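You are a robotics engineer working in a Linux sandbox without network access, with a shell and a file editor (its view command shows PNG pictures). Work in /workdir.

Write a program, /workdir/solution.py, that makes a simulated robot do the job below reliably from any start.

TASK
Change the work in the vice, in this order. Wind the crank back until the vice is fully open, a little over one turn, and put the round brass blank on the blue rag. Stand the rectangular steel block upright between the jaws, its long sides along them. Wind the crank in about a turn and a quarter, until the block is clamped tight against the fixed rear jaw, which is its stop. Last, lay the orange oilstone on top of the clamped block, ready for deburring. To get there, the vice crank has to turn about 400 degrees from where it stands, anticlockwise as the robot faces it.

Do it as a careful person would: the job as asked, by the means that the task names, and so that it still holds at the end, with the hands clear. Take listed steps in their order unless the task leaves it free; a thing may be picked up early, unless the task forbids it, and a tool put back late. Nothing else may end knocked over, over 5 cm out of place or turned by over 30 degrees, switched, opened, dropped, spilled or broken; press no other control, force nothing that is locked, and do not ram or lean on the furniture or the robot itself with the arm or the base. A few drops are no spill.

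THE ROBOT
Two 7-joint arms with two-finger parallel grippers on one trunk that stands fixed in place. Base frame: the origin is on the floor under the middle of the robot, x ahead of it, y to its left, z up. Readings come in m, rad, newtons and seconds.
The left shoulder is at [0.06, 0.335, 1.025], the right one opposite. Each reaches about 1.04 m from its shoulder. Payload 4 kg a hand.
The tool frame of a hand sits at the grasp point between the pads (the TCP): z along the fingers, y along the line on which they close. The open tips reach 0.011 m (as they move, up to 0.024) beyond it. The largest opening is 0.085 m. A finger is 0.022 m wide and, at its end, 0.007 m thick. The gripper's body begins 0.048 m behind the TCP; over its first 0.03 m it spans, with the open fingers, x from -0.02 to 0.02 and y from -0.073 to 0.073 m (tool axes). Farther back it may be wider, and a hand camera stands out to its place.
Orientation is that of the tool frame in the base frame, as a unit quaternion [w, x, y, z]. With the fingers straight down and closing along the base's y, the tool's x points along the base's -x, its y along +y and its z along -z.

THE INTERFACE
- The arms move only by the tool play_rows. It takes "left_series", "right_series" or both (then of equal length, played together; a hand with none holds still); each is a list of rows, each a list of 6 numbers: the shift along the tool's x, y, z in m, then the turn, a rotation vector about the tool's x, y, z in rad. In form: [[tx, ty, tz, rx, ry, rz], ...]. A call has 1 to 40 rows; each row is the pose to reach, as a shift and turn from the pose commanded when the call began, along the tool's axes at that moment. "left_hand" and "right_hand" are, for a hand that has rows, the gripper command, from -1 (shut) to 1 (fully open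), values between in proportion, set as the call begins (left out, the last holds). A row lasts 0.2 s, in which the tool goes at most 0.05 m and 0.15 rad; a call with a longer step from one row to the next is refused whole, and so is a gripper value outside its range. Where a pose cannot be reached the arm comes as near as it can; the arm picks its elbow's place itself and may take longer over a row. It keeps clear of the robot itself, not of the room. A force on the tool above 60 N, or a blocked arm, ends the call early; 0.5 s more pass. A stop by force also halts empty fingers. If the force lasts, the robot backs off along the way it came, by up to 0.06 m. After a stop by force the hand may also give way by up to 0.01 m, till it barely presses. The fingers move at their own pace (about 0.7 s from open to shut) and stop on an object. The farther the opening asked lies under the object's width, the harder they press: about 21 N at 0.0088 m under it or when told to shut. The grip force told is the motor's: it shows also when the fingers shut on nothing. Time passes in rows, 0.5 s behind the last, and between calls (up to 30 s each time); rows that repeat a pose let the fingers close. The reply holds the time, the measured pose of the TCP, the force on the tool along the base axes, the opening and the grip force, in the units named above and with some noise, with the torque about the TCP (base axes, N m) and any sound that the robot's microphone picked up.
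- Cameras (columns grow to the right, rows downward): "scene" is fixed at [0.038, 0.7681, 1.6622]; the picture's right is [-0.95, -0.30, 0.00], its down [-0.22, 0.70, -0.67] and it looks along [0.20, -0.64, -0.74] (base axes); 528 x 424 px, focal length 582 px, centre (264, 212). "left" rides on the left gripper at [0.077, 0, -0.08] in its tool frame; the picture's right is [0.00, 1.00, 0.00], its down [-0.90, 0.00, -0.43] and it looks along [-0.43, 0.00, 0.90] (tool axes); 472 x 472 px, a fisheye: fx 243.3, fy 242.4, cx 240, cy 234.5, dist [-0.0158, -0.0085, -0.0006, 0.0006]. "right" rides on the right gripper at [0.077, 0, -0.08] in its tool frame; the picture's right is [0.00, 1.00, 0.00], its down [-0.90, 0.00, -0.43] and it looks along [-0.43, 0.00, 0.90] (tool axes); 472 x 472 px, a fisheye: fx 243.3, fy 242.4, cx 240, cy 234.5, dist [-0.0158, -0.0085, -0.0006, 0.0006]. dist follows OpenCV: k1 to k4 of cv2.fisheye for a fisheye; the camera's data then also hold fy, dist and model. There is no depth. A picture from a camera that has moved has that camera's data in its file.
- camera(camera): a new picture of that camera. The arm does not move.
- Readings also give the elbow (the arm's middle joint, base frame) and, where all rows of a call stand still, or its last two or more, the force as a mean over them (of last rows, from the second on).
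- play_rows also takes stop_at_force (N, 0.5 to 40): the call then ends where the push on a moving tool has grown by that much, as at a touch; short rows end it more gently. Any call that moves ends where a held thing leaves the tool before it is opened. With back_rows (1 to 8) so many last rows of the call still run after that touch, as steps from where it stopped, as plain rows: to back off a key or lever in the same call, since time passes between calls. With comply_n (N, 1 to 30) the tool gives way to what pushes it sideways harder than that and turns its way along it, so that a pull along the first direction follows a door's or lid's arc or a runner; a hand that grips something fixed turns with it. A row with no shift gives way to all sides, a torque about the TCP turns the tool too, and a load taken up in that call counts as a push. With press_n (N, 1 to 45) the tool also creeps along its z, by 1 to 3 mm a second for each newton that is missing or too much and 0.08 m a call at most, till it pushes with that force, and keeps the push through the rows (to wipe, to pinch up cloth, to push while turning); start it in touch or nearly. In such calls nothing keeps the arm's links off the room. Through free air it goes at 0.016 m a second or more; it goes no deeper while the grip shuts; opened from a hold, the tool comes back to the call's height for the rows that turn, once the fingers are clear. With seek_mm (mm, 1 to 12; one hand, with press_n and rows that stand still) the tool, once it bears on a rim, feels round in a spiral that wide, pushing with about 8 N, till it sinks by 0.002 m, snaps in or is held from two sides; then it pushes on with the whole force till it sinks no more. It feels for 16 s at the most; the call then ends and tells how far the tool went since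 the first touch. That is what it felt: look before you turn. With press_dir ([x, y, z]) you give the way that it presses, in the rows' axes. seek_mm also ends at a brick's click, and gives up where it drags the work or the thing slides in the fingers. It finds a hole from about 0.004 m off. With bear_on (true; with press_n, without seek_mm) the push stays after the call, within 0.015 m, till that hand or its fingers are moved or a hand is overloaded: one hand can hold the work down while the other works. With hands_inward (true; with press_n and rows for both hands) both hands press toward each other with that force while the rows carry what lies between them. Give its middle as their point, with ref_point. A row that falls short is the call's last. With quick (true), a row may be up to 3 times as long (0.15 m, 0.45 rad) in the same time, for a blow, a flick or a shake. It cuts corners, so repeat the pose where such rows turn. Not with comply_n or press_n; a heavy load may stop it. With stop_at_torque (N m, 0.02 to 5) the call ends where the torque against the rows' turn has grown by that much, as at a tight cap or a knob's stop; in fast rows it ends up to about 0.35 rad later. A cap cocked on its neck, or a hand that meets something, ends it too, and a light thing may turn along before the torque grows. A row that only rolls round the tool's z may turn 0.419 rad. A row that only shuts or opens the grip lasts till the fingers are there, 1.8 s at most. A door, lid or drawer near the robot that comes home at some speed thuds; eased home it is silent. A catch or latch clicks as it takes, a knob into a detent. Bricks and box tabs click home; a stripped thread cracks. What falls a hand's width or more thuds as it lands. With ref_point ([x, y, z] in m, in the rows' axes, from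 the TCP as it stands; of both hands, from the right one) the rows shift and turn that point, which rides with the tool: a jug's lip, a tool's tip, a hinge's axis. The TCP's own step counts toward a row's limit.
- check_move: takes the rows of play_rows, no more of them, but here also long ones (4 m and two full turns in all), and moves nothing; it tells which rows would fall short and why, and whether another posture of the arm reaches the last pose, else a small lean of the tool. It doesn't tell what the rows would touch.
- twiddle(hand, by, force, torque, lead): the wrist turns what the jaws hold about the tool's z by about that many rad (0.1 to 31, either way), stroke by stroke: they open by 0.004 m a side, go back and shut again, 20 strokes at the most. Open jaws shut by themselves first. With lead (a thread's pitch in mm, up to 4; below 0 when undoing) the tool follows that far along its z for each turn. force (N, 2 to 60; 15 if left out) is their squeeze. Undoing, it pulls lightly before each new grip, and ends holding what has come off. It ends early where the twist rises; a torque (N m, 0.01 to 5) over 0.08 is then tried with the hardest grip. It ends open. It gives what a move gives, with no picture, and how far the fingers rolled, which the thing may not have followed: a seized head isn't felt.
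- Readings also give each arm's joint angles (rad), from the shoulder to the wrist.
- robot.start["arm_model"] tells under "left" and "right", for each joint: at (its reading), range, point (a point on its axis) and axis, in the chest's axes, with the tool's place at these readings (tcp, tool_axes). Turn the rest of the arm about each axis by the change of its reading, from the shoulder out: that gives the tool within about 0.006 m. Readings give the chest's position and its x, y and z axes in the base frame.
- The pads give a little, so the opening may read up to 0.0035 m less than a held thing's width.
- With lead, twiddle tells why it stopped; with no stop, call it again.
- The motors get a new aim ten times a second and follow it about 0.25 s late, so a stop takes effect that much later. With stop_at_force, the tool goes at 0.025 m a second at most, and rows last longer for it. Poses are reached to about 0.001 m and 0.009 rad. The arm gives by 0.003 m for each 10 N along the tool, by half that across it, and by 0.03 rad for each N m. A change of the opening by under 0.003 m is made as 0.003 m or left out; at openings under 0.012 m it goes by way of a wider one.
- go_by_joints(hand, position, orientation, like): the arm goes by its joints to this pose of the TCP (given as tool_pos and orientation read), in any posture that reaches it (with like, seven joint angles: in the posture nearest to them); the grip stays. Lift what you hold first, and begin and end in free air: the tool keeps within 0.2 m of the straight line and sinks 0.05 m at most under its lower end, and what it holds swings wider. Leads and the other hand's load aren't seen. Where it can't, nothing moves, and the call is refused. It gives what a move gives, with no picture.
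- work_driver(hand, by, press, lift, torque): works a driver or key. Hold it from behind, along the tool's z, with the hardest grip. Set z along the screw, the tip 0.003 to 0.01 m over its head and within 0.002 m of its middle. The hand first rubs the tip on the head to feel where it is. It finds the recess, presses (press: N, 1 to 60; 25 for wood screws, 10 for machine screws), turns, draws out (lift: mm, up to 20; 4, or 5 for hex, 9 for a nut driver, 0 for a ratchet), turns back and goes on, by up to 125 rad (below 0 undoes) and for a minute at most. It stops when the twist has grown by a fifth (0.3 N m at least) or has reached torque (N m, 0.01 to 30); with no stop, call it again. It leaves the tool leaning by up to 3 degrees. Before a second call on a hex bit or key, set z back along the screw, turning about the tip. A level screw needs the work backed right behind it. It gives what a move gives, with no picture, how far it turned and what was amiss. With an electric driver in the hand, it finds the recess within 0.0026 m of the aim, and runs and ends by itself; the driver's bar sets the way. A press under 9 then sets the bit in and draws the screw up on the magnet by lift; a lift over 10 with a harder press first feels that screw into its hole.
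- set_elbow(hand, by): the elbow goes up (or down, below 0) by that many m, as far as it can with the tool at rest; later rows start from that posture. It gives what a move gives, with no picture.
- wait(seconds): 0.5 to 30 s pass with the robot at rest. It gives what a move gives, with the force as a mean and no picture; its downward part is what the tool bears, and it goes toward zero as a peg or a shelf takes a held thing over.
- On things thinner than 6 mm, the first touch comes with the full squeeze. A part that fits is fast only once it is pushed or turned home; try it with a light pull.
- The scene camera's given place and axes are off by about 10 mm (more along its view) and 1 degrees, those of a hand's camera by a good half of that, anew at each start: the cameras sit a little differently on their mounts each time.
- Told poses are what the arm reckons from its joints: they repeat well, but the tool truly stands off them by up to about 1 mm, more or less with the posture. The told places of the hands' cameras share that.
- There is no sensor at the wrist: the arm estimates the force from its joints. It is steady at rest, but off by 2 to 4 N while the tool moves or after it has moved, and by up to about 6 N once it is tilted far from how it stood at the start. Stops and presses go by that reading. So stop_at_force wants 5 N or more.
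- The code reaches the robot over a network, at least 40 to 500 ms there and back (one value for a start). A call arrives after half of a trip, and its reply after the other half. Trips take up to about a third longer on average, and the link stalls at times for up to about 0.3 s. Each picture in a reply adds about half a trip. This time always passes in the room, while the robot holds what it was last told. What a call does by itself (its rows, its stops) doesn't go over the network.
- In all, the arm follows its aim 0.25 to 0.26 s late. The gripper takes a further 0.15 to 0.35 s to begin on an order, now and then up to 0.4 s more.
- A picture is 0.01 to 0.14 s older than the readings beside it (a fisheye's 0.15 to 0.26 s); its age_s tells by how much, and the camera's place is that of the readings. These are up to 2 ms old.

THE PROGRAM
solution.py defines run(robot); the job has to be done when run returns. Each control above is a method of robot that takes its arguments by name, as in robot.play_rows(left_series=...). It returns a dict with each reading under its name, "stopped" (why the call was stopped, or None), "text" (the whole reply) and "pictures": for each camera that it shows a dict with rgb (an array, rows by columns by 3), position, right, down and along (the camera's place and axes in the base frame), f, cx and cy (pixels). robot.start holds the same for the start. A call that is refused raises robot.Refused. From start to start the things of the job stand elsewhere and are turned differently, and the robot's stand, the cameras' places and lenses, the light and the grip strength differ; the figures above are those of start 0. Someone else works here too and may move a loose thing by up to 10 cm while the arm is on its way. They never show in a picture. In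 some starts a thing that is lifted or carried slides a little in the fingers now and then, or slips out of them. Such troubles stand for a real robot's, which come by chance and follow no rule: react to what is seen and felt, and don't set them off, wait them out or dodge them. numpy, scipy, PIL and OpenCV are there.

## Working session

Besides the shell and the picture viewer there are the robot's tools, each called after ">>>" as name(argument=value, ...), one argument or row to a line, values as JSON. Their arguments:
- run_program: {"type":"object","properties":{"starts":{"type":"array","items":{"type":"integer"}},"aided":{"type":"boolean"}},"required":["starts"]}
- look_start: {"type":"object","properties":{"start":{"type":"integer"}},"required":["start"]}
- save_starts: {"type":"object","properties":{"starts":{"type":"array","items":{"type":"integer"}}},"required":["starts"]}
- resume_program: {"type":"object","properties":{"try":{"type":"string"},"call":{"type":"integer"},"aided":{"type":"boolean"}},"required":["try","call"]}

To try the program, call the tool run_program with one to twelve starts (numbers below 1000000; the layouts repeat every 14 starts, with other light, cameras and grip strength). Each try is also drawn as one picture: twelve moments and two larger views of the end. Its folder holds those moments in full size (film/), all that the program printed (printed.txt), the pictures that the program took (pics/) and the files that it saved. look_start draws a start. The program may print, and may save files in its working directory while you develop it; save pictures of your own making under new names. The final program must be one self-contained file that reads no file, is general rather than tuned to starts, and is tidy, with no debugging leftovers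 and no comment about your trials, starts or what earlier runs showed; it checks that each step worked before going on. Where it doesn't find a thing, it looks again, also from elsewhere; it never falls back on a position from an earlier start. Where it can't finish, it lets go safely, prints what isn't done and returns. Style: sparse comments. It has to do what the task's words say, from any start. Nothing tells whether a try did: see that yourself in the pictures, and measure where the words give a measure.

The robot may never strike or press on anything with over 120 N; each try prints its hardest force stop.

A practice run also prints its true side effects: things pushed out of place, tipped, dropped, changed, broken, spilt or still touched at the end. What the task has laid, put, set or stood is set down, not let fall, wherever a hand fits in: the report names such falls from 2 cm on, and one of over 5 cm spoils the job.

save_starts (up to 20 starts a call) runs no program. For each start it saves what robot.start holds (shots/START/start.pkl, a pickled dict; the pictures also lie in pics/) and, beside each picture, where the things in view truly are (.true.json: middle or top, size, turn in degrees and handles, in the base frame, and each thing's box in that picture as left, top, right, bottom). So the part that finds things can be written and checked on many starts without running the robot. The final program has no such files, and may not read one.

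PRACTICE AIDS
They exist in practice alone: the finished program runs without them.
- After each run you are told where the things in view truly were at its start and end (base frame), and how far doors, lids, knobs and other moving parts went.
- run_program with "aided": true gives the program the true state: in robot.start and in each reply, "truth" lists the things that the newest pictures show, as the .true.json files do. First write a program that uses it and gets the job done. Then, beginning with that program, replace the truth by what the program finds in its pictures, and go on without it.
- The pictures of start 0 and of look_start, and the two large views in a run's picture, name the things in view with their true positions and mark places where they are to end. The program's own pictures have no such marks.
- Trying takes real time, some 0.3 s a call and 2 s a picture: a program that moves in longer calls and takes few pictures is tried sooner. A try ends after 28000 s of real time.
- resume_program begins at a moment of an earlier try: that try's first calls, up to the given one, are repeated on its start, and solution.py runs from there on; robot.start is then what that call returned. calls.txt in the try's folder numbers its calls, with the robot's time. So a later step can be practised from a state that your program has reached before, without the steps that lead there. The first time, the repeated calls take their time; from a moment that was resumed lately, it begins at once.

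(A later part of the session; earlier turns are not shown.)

```bash
cd /workdir && wc -l src/*.py && cat src/a_geometry.py src/b_body.py
```

```text
  357 src/a_geometry.py
   85 src/b_body.py
  515 src/c_vision.py
  311 src/d_planning.py
  413 src/e_job.py
 1681 total
"""Change the work in a vice: open it, swap the blank for the block, clamp it, lay the oilstone on.

Poses are 4 x 4 matrices in the base frame. The vice's own frame has its origin on the bench under
the middle of the open jaws, x along the screw away from the crank, y to the left and z up.
"""
from collections import namedtuple
from contextlib import suppress
from functools import lru_cache, partial
from itertools import product

import cv2
import numpy as np
from scipy.spatial.transform import Rotation

HANDS = ("left", "right")
WIDEST = 0.085
CAMERA_PLACE = np.array([0.077, 0.0, -0.08])
TRUNK = (((-0.200, -0.445, 0.700), (0.170, 0.445, 0.760)), ((-0.060, -0.035, 0.760), (0.005, 0.035, 1.800)))

BLOCK = np.array([0.070, 0.040, 0.060])
STONE = np.array([0.100, 0.028, 0.024])
BLANK = np.array([0.040, 0.050, 0.040])
TIN = np.array([0.087, 0.087, 0.060])
RAG = 0.003

BED = 0.045
JAW_TOP = 0.085
REAR_JAW = 0.023
PITCH = 0.005
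CRANK_AXIS = 0.028
CRANK_RADIUS = 0.066
CRANK_GRIP = -0.174
CRANK_THICKNESS = 0.020
CRANK_OPENING = 0.036
TURN_TO_OPEN = np.radians(400)
TURN_TO_CLAMP = np.radians(450)
EDGE_STEP = 0.004

# Boxes as (low corner, high corner) in the vice's frame.
BENCH = ((-0.105, -0.128, -0.800), (0.490, 0.700, 0.0))
FIXTURES = (
    ((0.160, 0.148, 0.0), (0.400, 0.392, 0.065)),      # cleaner: base and controls
    ((0.185, 0.150, 0.0), (0.400, 0.390, 0.175)),      # cleaner: tank
    ((0.200, 0.215, 0.0), (0.230, 0.325, 0.215)),      # cleaner: handle
    ((-0.035, 0.460, 0.0), (0.200, 0.660, 0.380)),     # height gauge
    ((0.355, -0.095, 0.405), (0.500, 0.365, 0.620)),   # control panel over the bench
    ((0.342, -0.065, 0.445), (0.360, 0.345, 0.505)),   # its buttons
    ((0.318, -0.060, 0.448), (0.360, -0.008, 0.500)),  # its emergency stop
    ((0.485, -0.170, -0.800), (1.200, 1.200, 1.000)),  # the machine behind the bench
    ((-2.000, -1.200, -0.800), (1.200, -1.060, 1.000)),  # the side wall
)


class Trouble(Exception):
    pass


def other(hand):
    return HANDS[hand == "left"]


def best_of(pairs):
    return max(pairs, key=lambda pair: pair[0])


def shift(x=0.0, y=0.0, z=0.0):
    pose = np.eye(4)
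    pose[:3, 3] = x, y, z
    return pose


def turn(x=0.0, y=0.0, z=0.0):
    pose = np.eye(4)
    pose[:3, :3] = cv2.Rodrigues(np.array([x, y, z], float))[0]
    return pose


def nudge(six):
    return shift(*six[:3]) @ turn(*six[3:6])


def inv(pose):
    return np.linalg.inv(pose)


def apply(pose, points):
    return np.asarray(points) @ pose[:3, :3].T + pose[:3, 3]


def rotvec(matrix):
    return cv2.Rodrigues(matrix[:3, :3])[0].ravel()


def heading(pose):
    return np.arctan2(pose[1, 0], pose[0, 0])


def wrap(angle, period=2 * np.pi):
    return (angle + period / 2) % period - period / 2


def unit(vectors):
    return vectors / (np.linalg.norm(vectors, axis=-1, keepdims=True) + 1e-12)


def apart(a, b):
    return np.linalg.norm(a[:3, 3] - b[:3, 3]), np.linalg.norm(rotvec(inv(a) @ b))


def line(a, b, step=0.03, roll=0.11):
    """Evenly spaced poses from a (left out) to b."""
    distance, angle = apart(a, b)
    count = int(max(1, np.ceil(distance / step), np.ceil(angle / roll)))
    way, swing = b[:3, 3] - a[:3, 3], rotvec(inv(a) @ b)
    return [shift(*way * s) @ a @ turn(*swing * s) for s in np.arange(1, count + 1) / count]


DOWN = turn(y=np.pi)
HALF_TURNS = (np.eye(4), turn(x=np.pi), turn(y=np.pi), turn(z=np.pi))


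@lru_cache(64)
def edge_points(size, axis):
    """Points along a solid's edges, each with the normals of the two faces that meet there."""
    half, axes, rows = np.array(size) / 2, np.eye(3), []
    if axis is None:
        for k, a, b in product(range(3), (-1, 1), (-1, 1)):
            first, second = a * axes[k - 1], b * axes[k - 2]
            for along in np.linspace(-1, 1, int(size[k] / EDGE_STEP) + 2)[1:-1]:
                rows.append(((first + second + along * axes[k]) * half, first, second))
    else:
        for end, angle in product((-1, 1), np.arange(0, 2 * np.pi, EDGE_STEP / half[axis - 1])):
            first, second = end * axes[axis], np.cos(angle) * axes[axis - 1] + np.sin(angle) * axes[axis - 2]
            rows.append(((first + second) * half, first, second))
    return np.swapaxes(rows, 0, 1)


class Solid(namedtuple("Solid", "pose size axis rounding", defaults=(None, 0.0))):
    """A box, or a cylinder round its own axis of that number."""

    def at(self, pose):
        return self._replace(pose=pose)

    def like(self, other):
        """The same solid, with its axes pointing the way of the other's as far as its symmetry allows."""
        poses = [self.pose @ half for half in HALF_TURNS]
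        return self.at(max(poses, key=lambda pose: np.sum(pose[:3, :3] * other.pose[:3, :3])))

    def distance(self, points):
        local = self.pose[:3, :3].T @ (np.reshape(points, (-1, 3)) - self.pose[:3, 3]).T
        out = np.abs(local) - self.size[:, None] / 2
        if self.axis is not None:
            radial = np.hypot(local[self.axis - 1], local[self.axis - 2]) - self.size[self.axis - 1] / 2
            out = np.array([radial, out[self.axis]])
        distance = np.sqrt(np.sum(np.maximum(out, 0) ** 2, axis=0)) + np.minimum(out.max(0), 0)
        return distance.reshape(np.shape(points)[:-1])

    def balls(self):
        """Points all over the solid, as balls without a radius."""
        points = np.array(list(product(*[np.linspace(-s, s, 5) / 2 for s in self.size])))
        points = points[self.at(np.eye(4)).distance(points) < 0.003]
        return np.c_[points, np.zeros(len(points))]

    def edges(self, eye):
        """Points on the edges that the eye can see, and the way these run there."""
        eye = apply(inv(self.pose), eye)
        points, first, second = edge_points(tuple(self.size), self.axis)
        along, sight = np.cross(first, second), eye - points
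        facing = np.sum([np.sum(normal * sight, axis=1) > 0 for normal in (first, second)], axis=0)
        outward = unit(np.cross(along, sight))
        outward *= np.sign(np.sum(outward * (first + second), axis=1))[:, None]
        seen = facing == 1 if self.rounding else facing > 0
        points, along = (points + self.rounding * (outward - first - second))[seen], along[seen]
        if self.axis is not None:
            axis, radius = np.eye(3)[self.axis], self.size[self.axis - 1] / 2
            toward = eye * (1 - axis)
            sine = min(radius / np.linalg.norm(toward), 1.0)
            heights = np.arange(EDGE_STEP, self.size[self.axis], EDGE_STEP) - self.size[self.axis] / 2
            for side in (-1, 1):
                radial = sine * unit(toward) + side * np.sqrt(1 - sine ** 2) * np.cross(axis, unit(toward))
                points = np.vstack([points, radius * radial + np.outer(heights, axis)])
                along = np.vstack([along, np.tile(axis, (len(heights), 1))])
        return apply(self.pose, points), along @ self.pose[:3, :3].T

    def hides(self, eye, points):
        eye, points = apply(inv(self.pose), eye), apply(inv(self.pose), points)
        half = np.maximum(self.size / 2 - 0.0006, 1e-4)
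        crossings = np.array([-half - eye, half - eye])[:, None] / (points - eye + 1e-9)
        enter, leave = crossings.min(0).max(1), crossings.max(0).min(1)
        return (enter < np.minimum(leave, 1)) & (leave > 0)

    def level(self):
        """The turn that lays the solid flat on the face that is now its lowest, with its long way along x."""
        up = np.argmax(np.abs(self.pose[2, :3]))
        if self.axis is not None and abs(self.pose[2, self.axis]) < 0.7:
            return np.eye(4)
        along, above = np.eye(3)[int(up == 0)], np.eye(3)[up] * np.sign(self.pose[2, up])
        pose = np.eye(4)
        pose[:3, :3] = along, np.cross(above, along), above
        return pose

    def height(self):
        up = np.abs(self.pose[2, :3])
        if self.axis is None:
            return up @ self.size
        along = min(up[self.axis], 1.0)
        return along * self.size[self.axis] + np.sqrt(1 - along ** 2) * self.size[self.axis - 1]


def box(frame, low, high, axis=None, rounding=0.0):
    low, high = np.array(low), np.array(high)
    return Solid(frame @ shift(*(low + high) / 2), high - low, axis, rounding)


def rod(a, b, radius):
    along, length = unit(b - a), np.linalg.norm(b - a)
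    side = unit(np.cross(along, (0.6, 0.8, 0.01)))
    pose = shift(*(a + b) / 2)
    pose[:3, :3] = np.c_[side, np.cross(along, side), along]
    return Solid(pose, np.array([2 * radius, 2 * radius, length]), 2)


def clearance(balls, solids):
    centres = np.ascontiguousarray(balls[..., :3])
    return np.min(np.min([solid.distance(centres) for solid in solids], axis=0) - balls[..., 3], axis=-1)


def placed(pose, balls):
    return np.c_[apply(pose, balls[:, :3]), balls[:, 3]]


def coincide(a, b):
    aligned = np.abs(np.diag(inv(a.pose) @ b.pose))
    stray = b.distance(apply(a.pose, a.balls()[:, :3])).max()
    return stray < 0.013 and (aligned.min() if a.axis is None else aligned[a.axis]) > 0.9


def front_jaw(crank):
    return crank / (2 * np.pi) * PITCH - REAR_JAW


def vice_solids(vice, crank):
    front = front_jaw(crank)
    return [box(vice, (-0.093, -0.071, 0), (0.089, 0.071, 0.011)),
            box(vice, (-0.091, -0.040, 0), (0.072, 0.040, BED)),
            box(vice, (-0.105, -0.028, 0.005), (-0.083, 0.028, 0.050)),
            box(vice, (front - 0.034, -0.046, BED), (front, 0.046, JAW_TOP)),
            box(vice, (REAR_JAW, -0.046, BED), (0.070, 0.046, JAW_TOP))] + [
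            box(vice @ shift(x, y), (-0.01, -0.01, 0), (0.01, 0.01, 0.026), 2)
            for x, y in product((-0.071, 0.071), (-0.056, 0.056))]


def crank_solids(vice, angle):
    crank = vice @ shift(z=CRANK_AXIS) @ turn(x=angle)
    half = CRANK_THICKNESS / 2
    return [box(crank @ shift(z=CRANK_RADIUS), (-0.202, -half, -half), (-0.144, half, half), 0),
            box(crank, (-0.140, -0.009, -0.009), (-0.133, 0.009, CRANK_RADIUS + 0.009)),
            box(crank, (-0.133, -0.011, -0.011), (-0.104, 0.011, 0.011), 0)]


def fingertip(gap):
    """How far the tips reach beyond the TCP at this opening."""
    return np.sqrt(0.0572 ** 2 - (gap / 2 - 0.005) ** 2) - 0.032


@lru_cache(64)
def hand_balls(gap):
    """The gripper, its cameras and the wrist as balls (x, y, z, radius) in the tool frame."""
    half, tip = gap / 2, fingertip(gap)
    finger = [(x, half + 0.0035, tip - back, 0.0035)
              for x in (-0.0075, 0, 0.0075) for back in (0.0035, 0.012, 0.022)]
    for x in (-0.007, 0.007):
        finger += [(x, half + 0.007, tip - 0.033, 0.007), (x, half + 0.013, tip - 0.045, 0.009),
                   (x, half + 0.025, tip - 0.052, 0.007), (x, half / 2 + 0.042, tip / 2 - 0.064, 0.009),
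                   (x, 0.058, -0.075, 0.010)]
    finger += [(0, 0.02, -0.068, 0.02), (0.06, 0.028, -0.15, 0.024)]
    body = [(0, 0, -0.068, 0.02), (0, 0, -0.11, 0.04), (-0.046, 0, -0.097, 0.02), (-0.046, 0, -0.115, 0.02),
            (0.083, 0, -0.088, 0.024), (0.06, 0, -0.15, 0.024)]
    body += [(0, 0, -back, 0.048) for back in (0.16, 0.2, 0.24, 0.28, 0.31)]
    finger = np.array(finger)
    return np.vstack([finger, finger * (1, -1, 1, 1), body])


class Arm:
    def __init__(self, model, chest):
        self.zero = np.array(model["at"])
        self.points = apply(chest, model["point"])
        self.axes = unit(np.array(model["axis"]) @ chest[:3, :3].T)
        tool = shift(*model["tcp"])
        tool[:3, :3] = Rotation.from_matrix(np.array(model["tool_axes"]).T).as_matrix()
        self.tool = chest @ tool
        self.low, self.high = np.array(model["range"]).T + [[0.04], [-0.04]]
        self.low[3] += 0.2
        self.shoulder = self.points[1]
        chain = [self.shoulder, self.points[3], self.points[5], self.tool[:3, 3]]
        self.upper, self.fore, self.wrist = np.linalg.norm(np.diff(chain, axis=0), axis=1)

    def forward(self, q):
        """The tool's pose, and a point on each joint's axis with that axis."""
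        rotation, offset = np.eye(3), np.zeros(3)
        points, axes = np.empty((7, 3)), np.empty((7, 3))
        for i, angle in enumerate(q - self.zero):
            points[i], axes[i] = rotation @ self.points[i] + offset, rotation @ self.axes[i]
            rotation = rotation @ cv2.Rodrigues(self.axes[i] * angle)[0]
            offset = points[i] - rotation @ self.points[i]
        moved = shift(*offset)
        moved[:3, :3] = rotation
        return moved @ self.tool, points, axes

    def converge(self, q, goal, free=np.ones(7)):
        for _ in range(25):
            pose, points, axes = self.forward(q)
            error = np.r_[goal[:3, 3] - pose[:3, 3], rotvec(goal[:3, :3] @ pose[:3, :3].T)]
            if np.abs(error).max() < 3e-4:
                return q
            jacobian = np.vstack([np.cross(axes, pose[:3, 3] - points).T, axes.T]) * free
            change = jacobian.T @ np.linalg.solve(jacobian @ jacobian.T + 1e-5 * np.eye(6), error)
            q = q + change * min(1.0, 0.4 / np.abs(change).max())
        return None

    def allows(self, q):
        return q is not None and np.all(q > self.low) and np.all(q < self.high)

    def posture(self, goal):
        """The joint angles with the elbow straight up, or None."""
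        x, y, z = goal[:3, 3] - self.wrist * goal[:3, 2] - self.shoulder
        reach = np.linalg.norm([x, y, z])
        cosine = (reach ** 2 - self.upper ** 2 - self.fore ** 2) / (2 * self.upper * self.fore)
        if not -0.82 < cosine < 0.99:
            return None
        bend = np.arccos(cosine)
        lean = np.arctan2(np.hypot(x, y), z) - np.arcsin(self.fore * np.sin(bend) / reach)
        q = np.array([np.sign(self.axes[0, 2]) * np.arctan2(y, x), lean, 0, bend, 0, np.pi - lean - bend, 0])
        pose, _, axes = self.forward(q)
        q[6] = np.arctan2(np.cross(pose[:3, 0], goal[:3, 0]) @ axes[6], pose[:3, 0] @ goal[:3, 0])
        q = self.converge(q, goal, np.array([1, 1, 0, 1, 1, 1, 1]))
        if q is not None:
            q[6] = wrap(q[6])
        return q if self.allows(q) else None

    def track(self, q, poses):
        """The postures in which the arm would follow these poses, or None if it can't."""
        postures = []
        for pose in poses:
            q = self.converge(q, pose)
            if not self.allows(q):
                return None
            postures.append(q)
        return postures

    def link_balls(self, q):
        points = self.forward(q)[1]
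        centres = np.vstack([np.linspace(points[5], points[3], 8), (points[3] + points[1]) / 2])
        return np.c_[centres, np.full(len(centres), 0.05)]

    def balls(self, q, gap):
        return np.vstack([placed(self.forward(q)[0], hand_balls(gap)), self.link_balls(q)])


class Body:
    """The robot's controls, with what it last read."""

    def __init__(self, robot):
        self.robot, self.state = robot, dict(robot.start)
        chest = shift(*self.state["chest position"])
        chest[:3, :3] = np.array(self.state["chest axes"]).T
        self.arms = {hand: Arm(self.state["arm_model"][hand], chest) for hand in HANDS}
        self.aim = {hand: self.pose(hand) for hand in HANDS}
        self.mounts = {camera: np.zeros(6) for camera in HANDS + ("scene",)}

    def call(self, control, **arguments):
        try:
            reply = getattr(self.robot, control)(**arguments)
        except self.robot.Refused as refusal:
            raise Trouble(f"{control} was refused: {refusal}") from None
        self.state.update(reply)
        return reply

    def pose(self, hand):
        w, x, y, z = self.state[hand + "_orientation"]
        pose = shift(*self.state[hand + "_tool_pos"])
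        pose[:3, :3] = Rotation.from_quat([x, y, z, w]).as_matrix()
        return pose

    def joints(self, hand):
        return np.array(self.state[hand + "_joint angles"])

    def gap(self, hand):
        return self.state[hand + "_finger_gap"]

    def grips(self, hand):
        return self.state[hand + "_grip_force"] > 3

    def follow(self, hand, poses, **options):
        """Takes the tool through the poses; false if it did not get to the last."""
        for first in range(0, len(poses), 40):
            part = poses[first:first + 40]
            steps = [inv(self.aim[hand]) @ pose for pose in part]
            rows = [np.r_[step[:3, 3], rotvec(step)].tolist() for step in steps]
            reply = self.call("play_rows", **{hand + "_series": rows}, **options)
            if reply["stopped"] or "out of reach" in reply["text"]:
                self.aim[hand] = self.pose(hand)
                return False
            self.aim[hand] = part[-1]
        return True

    def move(self, hand, goal, step=0.03, **options):
        return self.follow(hand, line(self.aim[hand], goal, step), **options)

    def trim(self, hand, goal):
        """A short move in free air that also makes up for the arm's sag."""
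        self.aim[hand] = self.pose(hand)
        return self.move(hand, goal, 0.01)

    def roll(self, hand, by):
        """Rolls the hand where it is, the way in which the wrist had more room at the start."""
        tool, _, axes = self.arms[hand].forward(self.joints(hand))
        sense = -np.sign(self.robot.start[hand + "_joint angles"][6] * axes[6] @ tool[:3, 2])
        self.move(hand, self.aim[hand] @ turn(z=sense * by))

    def set_gap(self, hand, gap):
        command = float(np.clip(2 * gap / WIDEST - 1, -1, 1))
        self.call("play_rows", **{hand + "_series": [[0.0] * 6], hand + "_hand": command})
        return self.gap(hand)

    def swing(self, hand, goal, posture):
        x, y, z, w = Rotation.from_matrix(goal[:3, :3]).as_quat().tolist()
        reply = self.call("go_by_joints", hand=hand, position=goal[:3, 3].tolist(),
                          orientation=[w, x, y, z], like=posture.tolist())
        self.aim[hand] = self.pose(hand) if reply["stopped"] else goal
        if reply["stopped"]:
            raise Trouble(f"the {hand} arm was stopped on its way")

    def picture(self, camera):
        return View(self.call("camera", camera=camera)["pictures"][camera], camera, self)

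    def solids(self, hand, posture):
        """The parts of the robot that this hand has to keep clear of, with the other arm in that posture."""
        tool, points, _ = self.arms[other(hand)].forward(posture)
        columns = [rod(arm.shoulder - (0, 0, 0.3), arm.shoulder, 0.06) for arm in self.arms.values()]
        return columns + [box(np.eye(4), *corners) for corners in TRUNK] + [
            rod(points[1], points[3], 0.06), rod(points[3], points[5], 0.06), rod(points[5], tool[:3, 3], 0.11)]
```

```bash
cd /workdir && cat src/c_vision.py
```

```text
Match = namedtuple("Match", "view points pixels normals weights")
Sighting = namedtuple("Sighting", "merit thing edges tint")

SHAPES = {"blank": Solid(np.eye(4), BLANK, 1), "block": Solid(np.eye(4), BLOCK),
          "stone": Solid(np.eye(4), STONE), "tin": Solid(np.eye(4), TIN, 2)}
POSTURES = {"blank": (np.eye(4), turn(x=np.pi / 2)), "block": (np.eye(4), turn(x=np.pi / 2), turn(y=np.pi / 2)),
            "stone": (np.eye(4), turn(x=np.pi / 2)), "tin": (np.eye(4),)}
CELL = 0.005
CHANCE = 0.35

# How far a fit may shift a frame along its axes and turn it about them.
MOUNT_GIVE = np.array([0.006, 0.006, 0.008, 0.01, 0.01, 0.01])
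FREE = np.array([0.02, 0.02, 0.02, 0.03, 0.03, 0.1])
UPRIGHT = np.array([0.02, 0.02, 0.02, 0, 0, 0.1])
STANDING = np.array([0.02, 0.02, 0, 0, 0, 0.2])
TUMBLED = np.array([0.02, 0.02, 0.02, 0.15, 0.15, 0.15])
BETWEEN_PADS = np.array([0.004, 0, 0.006, 0, 0.08, 0])

# Tints as log(red / green) and log(green / blue), with their spread; all but the wood's are relative to it.
WOOD = (0.19, 0.29)
TINTS = {"blank": ((0.0, 0.30), (0.06, 0.11)), "block": ((-0.18, -0.28), (0.05, 0.07)),
         "stone": ((0.22, 0.04), (0.06, 0.10)), "tin": ((-0.24, -0.36), (0.07, 0.10)),
         "rag": ((-0.43, -0.56), (0.08, 0.11))}
GLARE = {"block": 1.0, "blank": 0.5}


def tints(rgb):
    tint = -np.diff(np.log(cv2.GaussianBlur(rgb, (0, 0), 1.0) + 10), axis=2)
    samples, wood = tint[::3, ::3].reshape(-1, 2), np.float32(WOOD)
    for width in (0.12, 0.09, 0.06):
        near = samples[np.linalg.norm(samples - wood, axis=1) < width]
        wood = np.median(near, axis=0) if len(near) > 300 else wood
    return tint - wood


class View:
    """A picture with its camera's model, its edges and its tints."""

    def __init__(self, picture, camera, body):
        self.camera, self.mount = camera, body.mounts[camera]
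        self.focal = np.array([picture["f"], picture.get("fy", picture["f"])])
        self.centre = np.array([picture["cx"], picture["cy"]]) - 0.5
        self.lens = np.r_[picture["dist"][::-1], 1] if "dist" in picture else None
        self.told = shift(*picture["position"])
        self.told[:3, :3] = Rotation.from_matrix(np.array([picture[k] for k in ("right", "down", "along")]).T).as_matrix()
        self.tool, self.gap = (body.pose(camera), body.gap(camera)) if camera in HANDS else (None, None)
        if camera in HANDS:
            self.told[:3, 3] = apply(self.tool, CAMERA_PLACE)
        self.rgb = np.asarray(picture["rgb"], np.float32)
        self.clear, self.tint, self.maps = self.unmasked(), tints(self.rgb), {}
        level = np.log(cv2.GaussianBlur(self.rgb, (0, 0), 0.7) + 40)
        x, y = (cv2.Sobel(level, -1, *order) / 8 for order in ((1, 0), (0, 1)))
        self.slopes = np.dstack([np.mean(y * y - x * x, axis=2), np.mean(-2 * x * y, axis=2)]) * self.clear[..., None]
        size = np.linalg.norm(self.slopes, axis=2, keepdims=True)
        self.grain = cv2.GaussianBlur(self.slopes / (size + 0.03 ** 2), (0, 0), 2.0)

    @property
    def pose(self):
        return self.told @ nudge(self.mount)

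    @property
    def eye(self):
        return self.pose[:3, 3]

    def bend(self, angle):
        return np.tan(np.minimum(angle, 1.5)) if self.lens is None else angle * np.polyval(self.lens, angle ** 2)

    def project(self, points):
        pose = self.pose
        local = (points - pose[:3, 3]) @ pose[:3, :3]
        radius = np.hypot(local[..., 0], local[..., 1]) + 1e-9
        scale = self.bend(np.minimum(np.arctan2(radius, local[..., 2]), 1.5)) / radius
        return local[..., :2] * scale[..., None] * self.focal + self.centre

    def ray(self, pixel):
        offset, angles = (pixel - self.centre) / self.focal, np.linspace(0, 1.4, 300)
        angle = np.interp(np.linalg.norm(offset), self.bend(angles), angles)
        return self.pose[:3, :3] @ np.r_[unit(offset) * np.sin(angle), np.cos(angle)]

    def unmasked(self):
        """Where the picture shows the room, not the lens's rim or the camera's own hand."""
        clear = np.ones(self.rgb.shape[:2], np.uint8)
        if self.tool is not None:
            clear = cv2.circle(0 * clear, tuple(self.centre.astype(int).tolist()), 252, 1, -1)
            balls = hand_balls(round(self.gap, 3))
            balls = placed(self.tool, balls[(balls[:, 0] < 0.03) & (balls[:, 2] > -0.1)])
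            for pixel, ball in zip(self.project(balls[:, :3]), balls):
                radius = self.focal[0] * (ball[3] + 0.003) / np.linalg.norm(ball[:3] - self.eye)
                cv2.circle(clear, tuple(pixel.astype(int).tolist()), int(radius), 0, -1)
        return clear.astype(np.float32)

    def read(self, image, pixels):
        shape = pixels.shape[:-1] + image.shape[2:]
        if not pixels.size:
            return np.zeros(shape)
        places = pixels.astype(np.float32).reshape(-1, pixels.shape[-2], 2)
        return cv2.remap(image, places, None, cv2.INTER_LINEAR).reshape(shape)

    def likeness(self, name):
        if name not in self.maps:
            tint, spread = np.float32(TINTS[name])
            alike = np.exp(-0.5 * np.sum(((self.tint - tint) / spread) ** 2, axis=2))
            glare = (self.rgb.max(2) > 235) * (self.rgb.min(2) > 200) * np.float32(GLARE.get(name, 0))
            self.maps[name] = np.maximum(alike, glare) * self.clear
        return self.maps[name]

    def sees(self, points, others):
        seen = self.read(self.clear, self.project(points[:, None]))[:, 0] > 0.99
        distance = np.linalg.norm(self.eye - points, axis=1)
        seen &= (distance < 0.002 * self.focal[0]) & ((self.eye[2] - points[:, 2] > 0.4 * distance) | (distance < 0.15))
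        for solid in others:
            seen[seen] = ~solid.hides(self.eye, points[seen])
        return seen

    def outline(self, parts, others=()):
        """The parts' edges that nothing hides: points, and their direction in the picture."""
        eye, points, along = self.eye, [], []
        for part in parts:
            at, way = part.edges(eye)
            hidden = np.zeros(len(at), bool)
            for solid in list(parts) + list(others):
                if solid is not part:
                    hidden |= solid.hides(eye, at)
            points.append(at[~hidden])
            along.append(way[~hidden])
        points, along = np.vstack(points), np.vstack(along)
        return points, unit(self.project(points + 0.001 * along) - self.project(points))

    def support(self, points, along, shifts):
        """How well the edges agree with the picture's at each of these shifts, summed over them."""
        grain = self.read(self.grain, self.project(points + shifts[:, None]))
        return np.sum(grain * doubled(along), axis=(1, 2))

    def match(self, parts, frame, others, reach):
        """Pairs the parts' edges with the picture's, up to so many pixels to either side."""
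        points, along = self.outline([part.at(frame @ part.pose) for part in parts], others)
        inside = self.read(self.clear, self.project(points)) > 0.99
        points, along = points[inside], along[inside]
        pixels, normals = self.project(points), along[:, ::-1] * (1, -1)
        offsets = np.arange(-reach - 1, reach + 1.1)
        slopes = sum(self.read(self.slopes, (pixels + step * along)[:, None] + offsets[:, None] * normals[:, None])
                     for step in (-1.5, 0, 1.5)) / 3
        strength = np.sqrt(np.maximum(np.sum(slopes * doubled(along)[:, None], axis=2), 0))
        before, here, after = strength[:, :-2], strength[:, 1:-1], strength[:, 2:]
        worth = here ** 2 / (here ** 2 + 0.025 ** 2) * (here > before) * (here >= after)
        peaks = offsets[1:-1] + (after - before) / np.maximum(4 * here - 2 * before - 2 * after, 1e-9)
        best = np.arange(len(points)), np.argmax(worth * np.exp(-0.5 * (offsets[1:-1] / reach) ** 2), axis=1)
        found = np.clip(peaks[best], -reach - 1, reach + 1)
        return Match(self, apply(inv(frame), points), pixels + found[:, None] * normals, normals, worth[best])


def doubled(along):
    return np.c_[along[:, 0] ** 2 - along[:, 1] ** 2, 2 * along[:, 0] * along[:, 1]]


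def misfit(match, frame):
    return np.sum((match.view.project(apply(frame, match.points)) - match.pixels) * match.normals, axis=1)


def solve(matches, frame, give, tolerance, mounts=()):
    """The frame, moved as far as its give allows, that lays the matched edges on each other; fits the mounts too."""
    change = np.zeros(6)
    unknowns = [(change, k, give[k]) for k in np.flatnonzero(give)]
    unknowns += [(mount, k, MOUNT_GIVE[k]) for mount in mounts for k in range(6)]
    prior = np.array([1 / spread ** 2 for _, _, spread in unknowns])
    weights = np.concatenate([match.weights for match in matches])

    def errors():
        return np.concatenate([misfit(match, frame @ nudge(change)) for match in matches])

    for _ in range(3):
        error, columns = errors(), []
        for values, k, _ in unknowns:
            values[k] += 1e-5
            columns.append((errors() - error) / 1e-5)
            values[k] -= 1e-5
        jacobian, now = np.array(columns), np.array([values[k] for values, k, _ in unknowns])
        trust = jacobian * weights / (1 + (error / tolerance) ** 2) * 0.2
        steps = np.linalg.solve(trust @ jacobian.T + np.diag(prior), -trust @ error - prior * now)
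        for (values, k, _), step in zip(unknowns, steps):
            values[k] += step
    return frame @ nudge(change)


def fit(views, parts, frame, give, others=(), reaches=(6, 4, 3, 2), mounts=()):
    """Moves the frame, with the parts given in it, onto the pictures' edges."""
    for reach in reaches:
        frame = solve([view.match(parts, frame, others, reach) for view in views], frame, give, reach / 3, mounts)
    return frame


def borne(views, parts, others=()):
    """For each point on the parts' edges, how far the pictures bear it out and how much it counts."""
    matches = [view.match(parts, np.eye(4), others, 2) for view in views]
    found = [match.weights * np.exp(-0.5 * (misfit(match, np.eye(4)) / 1.2) ** 2) for match in matches]
    spacing = [EDGE_STEP * match.view.focal[0] / np.linalg.norm(match.points - match.view.eye, axis=1) for match in matches]
    return np.concatenate(found), np.minimum(np.concatenate(spacing) / 4, 1)


def agreement(views, parts, others=()):
    found, weights = borne(views, parts, others)
    return found @ weights / (weights.sum() + 8)


def evidence(views, parts, others=()):
    found, weights = borne(views, parts, others)
    return (found - CHANCE) @ weights


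def grid(*spans):
    """All offsets within so many steps, for each (step, count)."""
    return np.array(list(product(*[step * np.arange(-count, count + 1) for step, count in spans])))


def scan(views, parts, frames, shifts, others=(), name=None, count=1):
    """The best few of these frames at these shifts, by the edges and, for a named thing, by its tint."""
    scores = []
    for frame in frames:
        solids = [part.at(frame @ part.pose) for part in parts]
        outlines = [view.outline(solids, others) for view in views]
        score = sum(view.support(*outline, shifts) for view, outline in zip(views, outlines))
        scores.append(score / (sum(len(points) for points, _ in outlines) + 10))
        if name:
            points = skin(name, solids[0]) + shifts[:, None]
            scores[-1] += 0.5 * np.mean([view.read(view.likeness(name), view.project(points)) for view in views], (0, 2))
    scores, best = np.array(scores), []
    for _ in range(count):
        k, step = np.unravel_index(scores.argmax(), scores.shape)
        best.append(shift(*shifts[step]) @ frames[k])
        turned = np.array([distance + 0.03 * angle for distance, angle in (apart(frames[k], frame) for frame in frames)])
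        scores[np.hypot(turned[:, None], np.linalg.norm(shifts - shifts[step], axis=1)) < 0.0065] = -np.inf
    return best


def vice_parts(crank):
    """The vice as it looks, in its own frame."""
    frame, jaw = np.eye(4), shift(front_jaw(crank))
    return [box(frame, (-0.0925, -0.0705, 0), (0.089, 0.0705, 0.0104), rounding=0.002),
            box(frame, (-0.1045, -0.0276, 0.005), (-0.083, 0.0276, 0.0488), rounding=0.003),
            box(jaw, (-0.0337, -0.045, 0.0466), (-0.0063, 0.045, JAW_TOP), rounding=0.003),
            box(jaw, (-0.0077, -0.045, 0.0466), (0, 0.045, JAW_TOP)),
            box(frame, (0.0305, -0.045, 0.0466), (0.0687, 0.045, JAW_TOP), rounding=0.003),
            box(frame, (0.0235, -0.045, 0.0466), (0.0306, 0.045, JAW_TOP)),
            box(frame, (-0.092, 0.0114, 0.012), (0.070, 0.040, 0.044)),
            box(frame, (-0.092, -0.040, 0.012), (0.070, -0.0114, 0.044)),
            box(shift(z=CRANK_AXIS), (-0.134, -0.0098, -0.0098), (-0.1045, 0.0098, 0.0098), 0)] + [
            box(shift(x, y), (-0.0106, -0.0106, 0.012), (0.0106, 0.0106, 0.014), 2)
            for x, y in product((-0.0726, 0.0694), (-0.0567, 0.0567))]


def tinted(views, name, points, others):
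    """How much each of the points looks like the thing, and in how many of the views it shows."""
    total, count = np.zeros(len(points)), np.zeros(len(points))
    for view in views:
        seen = view.sees(points, others)
        total[seen] += view.read(view.likeness(name), view.project(points[seen, None]))[:, 0]
        count += seen
    return total / np.maximum(count, 1), count


def peaks(heat, count, radius):
    heat, found = heat.copy(), []
    while len(found) < count and heat.max() > 0.12:
        found.append(np.unravel_index(heat.argmax(), heat.shape))
        cv2.circle(heat, (int(found[-1][1]), int(found[-1][0])), radius, 0, -1)
    return found


def skin(name, thing):
    """Points that show in the thing's own tint: the steel's sides mirror the bench, so only its top counts."""
    points = apply(thing.pose, grid(*[(side / 3, 1) for side in thing.size]))
    points = points[thing.distance(points) < -0.003]
    if name in ("block", "tin"):
        k = np.argmax(np.abs(thing.pose[2, :3]))
        up = thing.pose[:3, k] * np.sign(thing.pose[2, k])
        points += np.outer(thing.size[k] / 2 - (points - thing.pose[:3, 3]) @ up, up)
    return points


def speckle(patch):
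    """How far the few strongest round spots in a patch stand out from its grain."""
    level = cv2.GaussianBlur(np.log(patch.mean(2) + 30), (0, 0), 1.3)
    xx, yy, xy = (cv2.Sobel(level, -1, *order) for order in ((2, 0), (0, 2), (1, 1)))
    spots = (np.abs(xx + yy) / 2 - np.hypot((xx - yy) / 2, xy))[3:-3, 3:-3]
    strongest = np.sort(spots[spots == cv2.dilate(spots, np.ones((5, 5)))])[::-1][:23]
    return strongest[:5][-1] / max(strongest[-1], 1e-6)


def assembled(frame, parts):
    return [part.at(frame @ part.pose) for part in parts]


def convincing(sighting):
    return sighting.merit > 6 and sighting.edges > 0.45 and sighting.tint > 0.3


class Eyes:
    """Brings the scene up to date from pictures."""

    def __init__(self, scene):
        self.scene = scene

    # The vice

    def vice(self):
        return assembled(self.scene.vice, vice_parts(self.scene.crank))

    def vice_candidates(self, view):
        """Poses of the vice round whatever is brass in the picture."""
        parts = vice_parts(self.scene.crank)
        for row, column in peaks(cv2.GaussianBlur(view.likeness("blank") * (view.tint[..., 1] > 0.1), (0, 0), 3), 3, 40):
            points = view.eye + np.outer(np.geomspace(0.15, 1.4, 55), view.ray(np.array([column, row])))
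            points = points[np.abs(points[:, 2] - 0.9) < 0.2]
            if len(points):
                middle = points[len(points) // 2]
                aside = grid((0.006, 4), (0.006, 4), (0, 0)) @ view.pose[:3, :3].T
                frames = [shift(*middle) @ turn(z=yaw) @ shift(0, -0.01, -0.07) for yaw in np.radians(np.arange(-90, 91, 6))]
                for frame in scan([view], parts, frames, (points[:, None] - middle + aside).reshape(-1, 3), count=4):
                    yield fit([view], parts, frame, UPRIGHT, reaches=(4, 3, 2, 2))

    def spot_vice(self, view):
        for frame in self.vice_candidates(view):
            solids = assembled(frame, vice_parts(self.scene.crank))
            if agreement([view], solids) > 0.55 and evidence([view], solids) > 60:
                self.scene.vice = frame
                return True
        return False

    def measure_vice(self, views):
        """Fits the vice and the cameras' mounts to close views of it; gives the hands whose cameras now fit."""
        parts, matches, frame = vice_parts(self.scene.crank), [], self.scene.vice
        for view in views:
            view.mount[:] = 0
            span = 7 if matches else 12
            shifts = grid((0.004, span), (0.004, span), (0.008, span // 2 + 1))
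            starts = scan([view], parts, [frame @ turn(z=yaw) for yaw in (-0.04, 0, 0.04)], shifts, count=3)
            fitted = [fit([view], parts, start, FREE) for start in starts]
            share, seen = best_of((agreement([view], assembled(each, parts)), each) for each in fitted)
            if share > 0.5:
                frame = frame if matches else shift(*(seen - frame)[:3, 3]) @ frame
                matches.append(view.match(parts, seen, (), 2))
        hands = [hand for hand in HANDS if sum(match.view.camera == hand for match in matches) >= 3]
        matches = [match for match in matches if match.view.camera in hands]
        if matches:
            views = [match.view for match in matches]
            mounts = list({view.camera: view.mount for view in views}.values())
            for tolerance in (10, 3, 1):
                frame = solve(matches, frame, UPRIGHT, tolerance, mounts)
            self.scene.vice = fit(views, parts, frame, UPRIGHT, reaches=(3, 2, 2), mounts=mounts)
        return [hand for hand in hands if agreement([view for view in views if view.camera == hand], self.vice()) > 0.5]

    def read_crank(self, views):
        """Takes the crank's angle from the pictures, within half a turn of what was thought."""
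        axis, others = self.scene.vice @ shift(z=CRANK_AXIS), self.vice()[:6]
        parts = crank_solids(shift(z=-CRANK_AXIS), 0)[:2]
        frames = [axis @ turn(x=angle) for angle in np.radians(np.arange(0, 360, 3))]
        start, = scan(views, parts, frames, np.zeros((1, 3)), others)
        frame = fit(views, parts, start, np.array([0, 0, 0, 0.1, 0, 0]), others, (4, 3, 2))
        if agreement(views, assembled(frame, parts), others) < 0.3:
            return False
        self.scene.crank += wrap(rotvec(inv(axis) @ frame)[0] - self.scene.crank)
        return True

    # The bench

    def screens(self, name):
        """What may stand between a camera and the thing."""
        return (self.vice()[:8] + [box(self.scene.vice, *corners) for corners in FIXTURES[:4]]
                + [thing for each, thing in self.scene.things.items() if each != name])

    def find_rag(self, views):
        """Finds the middle of as much of the rag as lies open."""
        points = self.scene.bench() + (0, 0, RAG)
        tint, _ = tinted(views, "rag", points.reshape(-1, 3), self.screens("rag"))
        blue = cv2.medianBlur((tint > 0.25).astype(np.uint8).reshape(points.shape[:2]), 3)
        room = cv2.distanceTransform(np.pad(blue, 1), cv2.DIST_L2, 5)[1:-1, 1:-1] * CELL
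        if room.max() > 0.045:
            self.scene.rag = points[np.unravel_index(cv2.GaussianBlur(room, (0, 0), 1).argmax(), room.shape)]
        return room.max() > 0.045

    def rag_around(self, pose, views):
        """How much of the bench that shows round this place is covered by the rag."""
        angles = np.radians(np.arange(0, 360, 15))
        ring = 0.045 * np.c_[np.cos(angles), np.sin(angles), 0 * angles] + (*pose[:2, 3], self.scene.vice[2, 3] + RAG)
        tint, shown = tinted(views, "rag", ring, self.screens("rag"))
        return np.mean(tint[shown > 0] > 0.15) if np.count_nonzero(shown) > 5 else 0.0

    # Loose things

    def ground(self, name):
        """The points all over the bench on which the thing would come to lie."""
        points = self.scene.bench()
        supports = vice_solids(self.scene.vice, self.scene.crank)[:5]
        for solid in supports + [thing for each, thing in self.scene.things.items() if each not in (name, "tin")]:
            over = solid.distance(points * (1, 1, 0) + (0, 0, solid.pose[2, 3])) < 0.002
            points[over, 2] = np.maximum(points[over, 2], solid.pose[2, 3] + solid.height() / 2)
        return points

    def rate(self, name, views, thing):
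        """How well the thing, at this pose, explains the pictures."""
        others, vice = self.screens(name), self.vice()
        tint, shown = tinted(views, name, skin(name, thing), others)
        tint = tint @ shown / (shown.sum() + 1)
        hiding = min(0, evidence(views, vice, [thing]) - evidence(views, vice))
        overlap = max(0, -clearance(placed(thing.pose, thing.balls()), others) - 0.003)
        usual = 1.0 if abs(thing.pose[2, 2]) > 0.99 else 0.85
        merit = (evidence(views, [thing], others) + hiding) * (0.2 + tint) * usual - 2000 * overlap
        return Sighting(merit, thing, agreement(views, [thing], others), tint)

    def settle(self, name, views, thing, give=STANDING):
        """The thing, fitted to the pictures from near this pose."""
        frame = shift(*thing.pose[:3, 3])
        shape = thing.at(inv(frame) @ thing.pose)
        return thing.at(fit(views, [shape], frame, give, self.screens(name), (4, 3, 2)) @ shape.pose)

    def candidates(self, name, views):
        ground, others = self.ground(name), self.screens(name)
        last = [self.scene.things[name]] if name in self.scene.things else []
        yield from last
        for posture in POSTURES[name]:
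            shape = SHAPES[name].at(posture)
            heat, _ = tinted(views, name, ground.reshape(-1, 3) + (0, 0, shape.height()), others)
            inner, outer = (cv2.GaussianBlur(heat.reshape(ground.shape[:2]), (0, 0), shape.size.min() * part / CELL)
                            for part in (0.3, 0.9))
            spots = [ground[cell] for cell in peaks(inner - 0.8 * outer, 5, 7)]
            if name in ("blank", "block"):
                spots += list(apply(self.scene.vice, [(0, -0.018, BED), (0, 0.018, BED)]))
            round_ = shape.axis is not None and abs(posture[2, shape.axis]) > 0.5
            for spot in spots:
                middle = shift(*spot) @ shift(z=shape.height() / 2)
                frames = [middle @ turn(z=yaw) for yaw in np.radians(np.arange(0, 1 if round_ else 180, 7.5))]
                for frame in scan(views, [shape], frames, grid((0.003, 7), (0.003, 7), (0, 0)), others, name, 3):
                    yield shape.at(frame @ posture)

    def leaning(self, name, views, point):
        """Poses near the point in which the thing leans, with one of its axes still level."""
        shape, angles = SHAPES[name], np.radians(np.arange(0, 180, 7.5))
        levels = (np.eye(4), turn(z=np.pi / 2), turn(y=np.pi / 2)) if shape.axis is None else (np.eye(4),)
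        views = sorted(views, key=lambda view: np.linalg.norm(view.eye - point))[:3]
        for level in levels:
            frames = [shift(*point) @ turn(z=yaw) @ turn(x=roll) @ level for yaw, roll in product(angles, angles)]
            for frame in scan(views, [shape], frames, grid(*[(0.005, 3)] * 3), self.screens(name), name, 5):
                yield shape.at(frame)

    def sight(self, name, views, tumbled=False):
        """The thing where the pictures show it, or None."""
        last = self.scene.things.get(name)

        def worth(sighting):
            stays = last and len(views) == 1 and coincide(sighting.thing, last)
            return 1.5 * sighting.merit + 4 if stays else sighting.merit

        sightings = [self.rate(name, views, self.settle(name, views, thing)) for thing in self.candidates(name, views)]
        best = max(sightings, key=worth, default=None)
        if best and tumbled and len(views) > 2 and best.edges < 0.68:
            seed = max(sightings, key=lambda sighting: sighting.edges * sighting.tint).thing
            sightings += [self.rate(name, views, self.settle(name, views, thing, TUMBLED))
                          for thing in [best.thing, *self.leaning(name, views, seed.pose[:3, 3])]]
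            best = max(sightings, key=worth)
        return best.thing.like(last or SHAPES[name]) if best and convincing(best) else None

    def find(self, name, views, tumbled=False):
        if name == "rag":
            return self.find_rag(views)
        thing = self.sight(name, views, tumbled)
        if thing:
            self.scene.things[name] = thing
        return bool(thing)

    def confirm(self, name, view):
        """Whether the picture shows the thing where it was thought to be; if so, takes its exact place from it."""
        thing = self.sight(name, [view])
        if thing and coincide(thing, self.scene.things[name]):
            self.scene.things[name] = thing
        return self.scene.things[name] is thing

    def gone(self, name, view):
        """Whether the picture shows the thing's place, and nothing of its tint there."""
        tint, shown = tinted([view], name, skin(name, self.scene.things[name]), self.screens(name))
        return shown.mean() > 0.3 and tint @ shown < 0.35 * shown.sum()

    def unmoved(self, name, view):
        thing = self.sight(name, [view])
        return coincide(thing, self.scene.things[name]) if thing else not self.gone(name, view)

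    def review(self, names, views):
        """Follows those of the things that may have left their places."""
        for name in sorted(names & set(self.scene.things)):
            if len(views) > 2 or self.gone(name, views[0]):
                thing = self.sight(name, views)
                if thing and apart(thing.pose, self.scene.things[name].pose)[0] < 0.12:
                    self.scene.things[name] = thing

    def burrs(self, pose, view):
        """How speckled the top of the block at this pose looks, or 0 if it doesn't show."""
        x, y = (np.arange(0.004, side - 0.004, 0.0007) - side / 2 for side in BLOCK[:2])
        points = apply(pose, np.dstack(np.meshgrid(x, y, [BLOCK[2] / 2])))
        if view.sees(points[::4, ::4].reshape(-1, 3), self.screens("block")).mean() < 0.95:
            return 0.0
        return speckle(view.read(view.rgb, view.project(points)))

    def in_hand(self, name, view, held):
        """The held thing in the tool's frame, as it now sits between the pads."""
        pitches, give = np.radians(np.arange(-20, 21, 4)), BETWEEN_PADS
        if held.axis is not None:
            pitches, give = [0], give * (1, 1, 1, 0, 0, 0)
        level, down = np.cross(view.tool[:3, 1], (0, 0, 1)), np.array([0, 0, -1])
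        shifts = (grid((0.002, 2), (0.002, 4)) + (0, 0.004)) @ np.array([level, down])
        starts = scan([view], [held], [view.tool @ turn(y=pitch) for pitch in pitches], shifts, name=name, count=3)
        frames = [fit([view], [held], start, give, reaches=(5, 3, 2)) for start in [view.tool] + starts]
        share, frame = best_of((agreement([view], assembled(frame, [held])) - 15 * abs((frame - view.tool)[:3, 3] @ level),
                                frame) for frame in frames)
        return held.at(inv(view.tool) @ frame @ held.pose) if share > 0.57 else held
```

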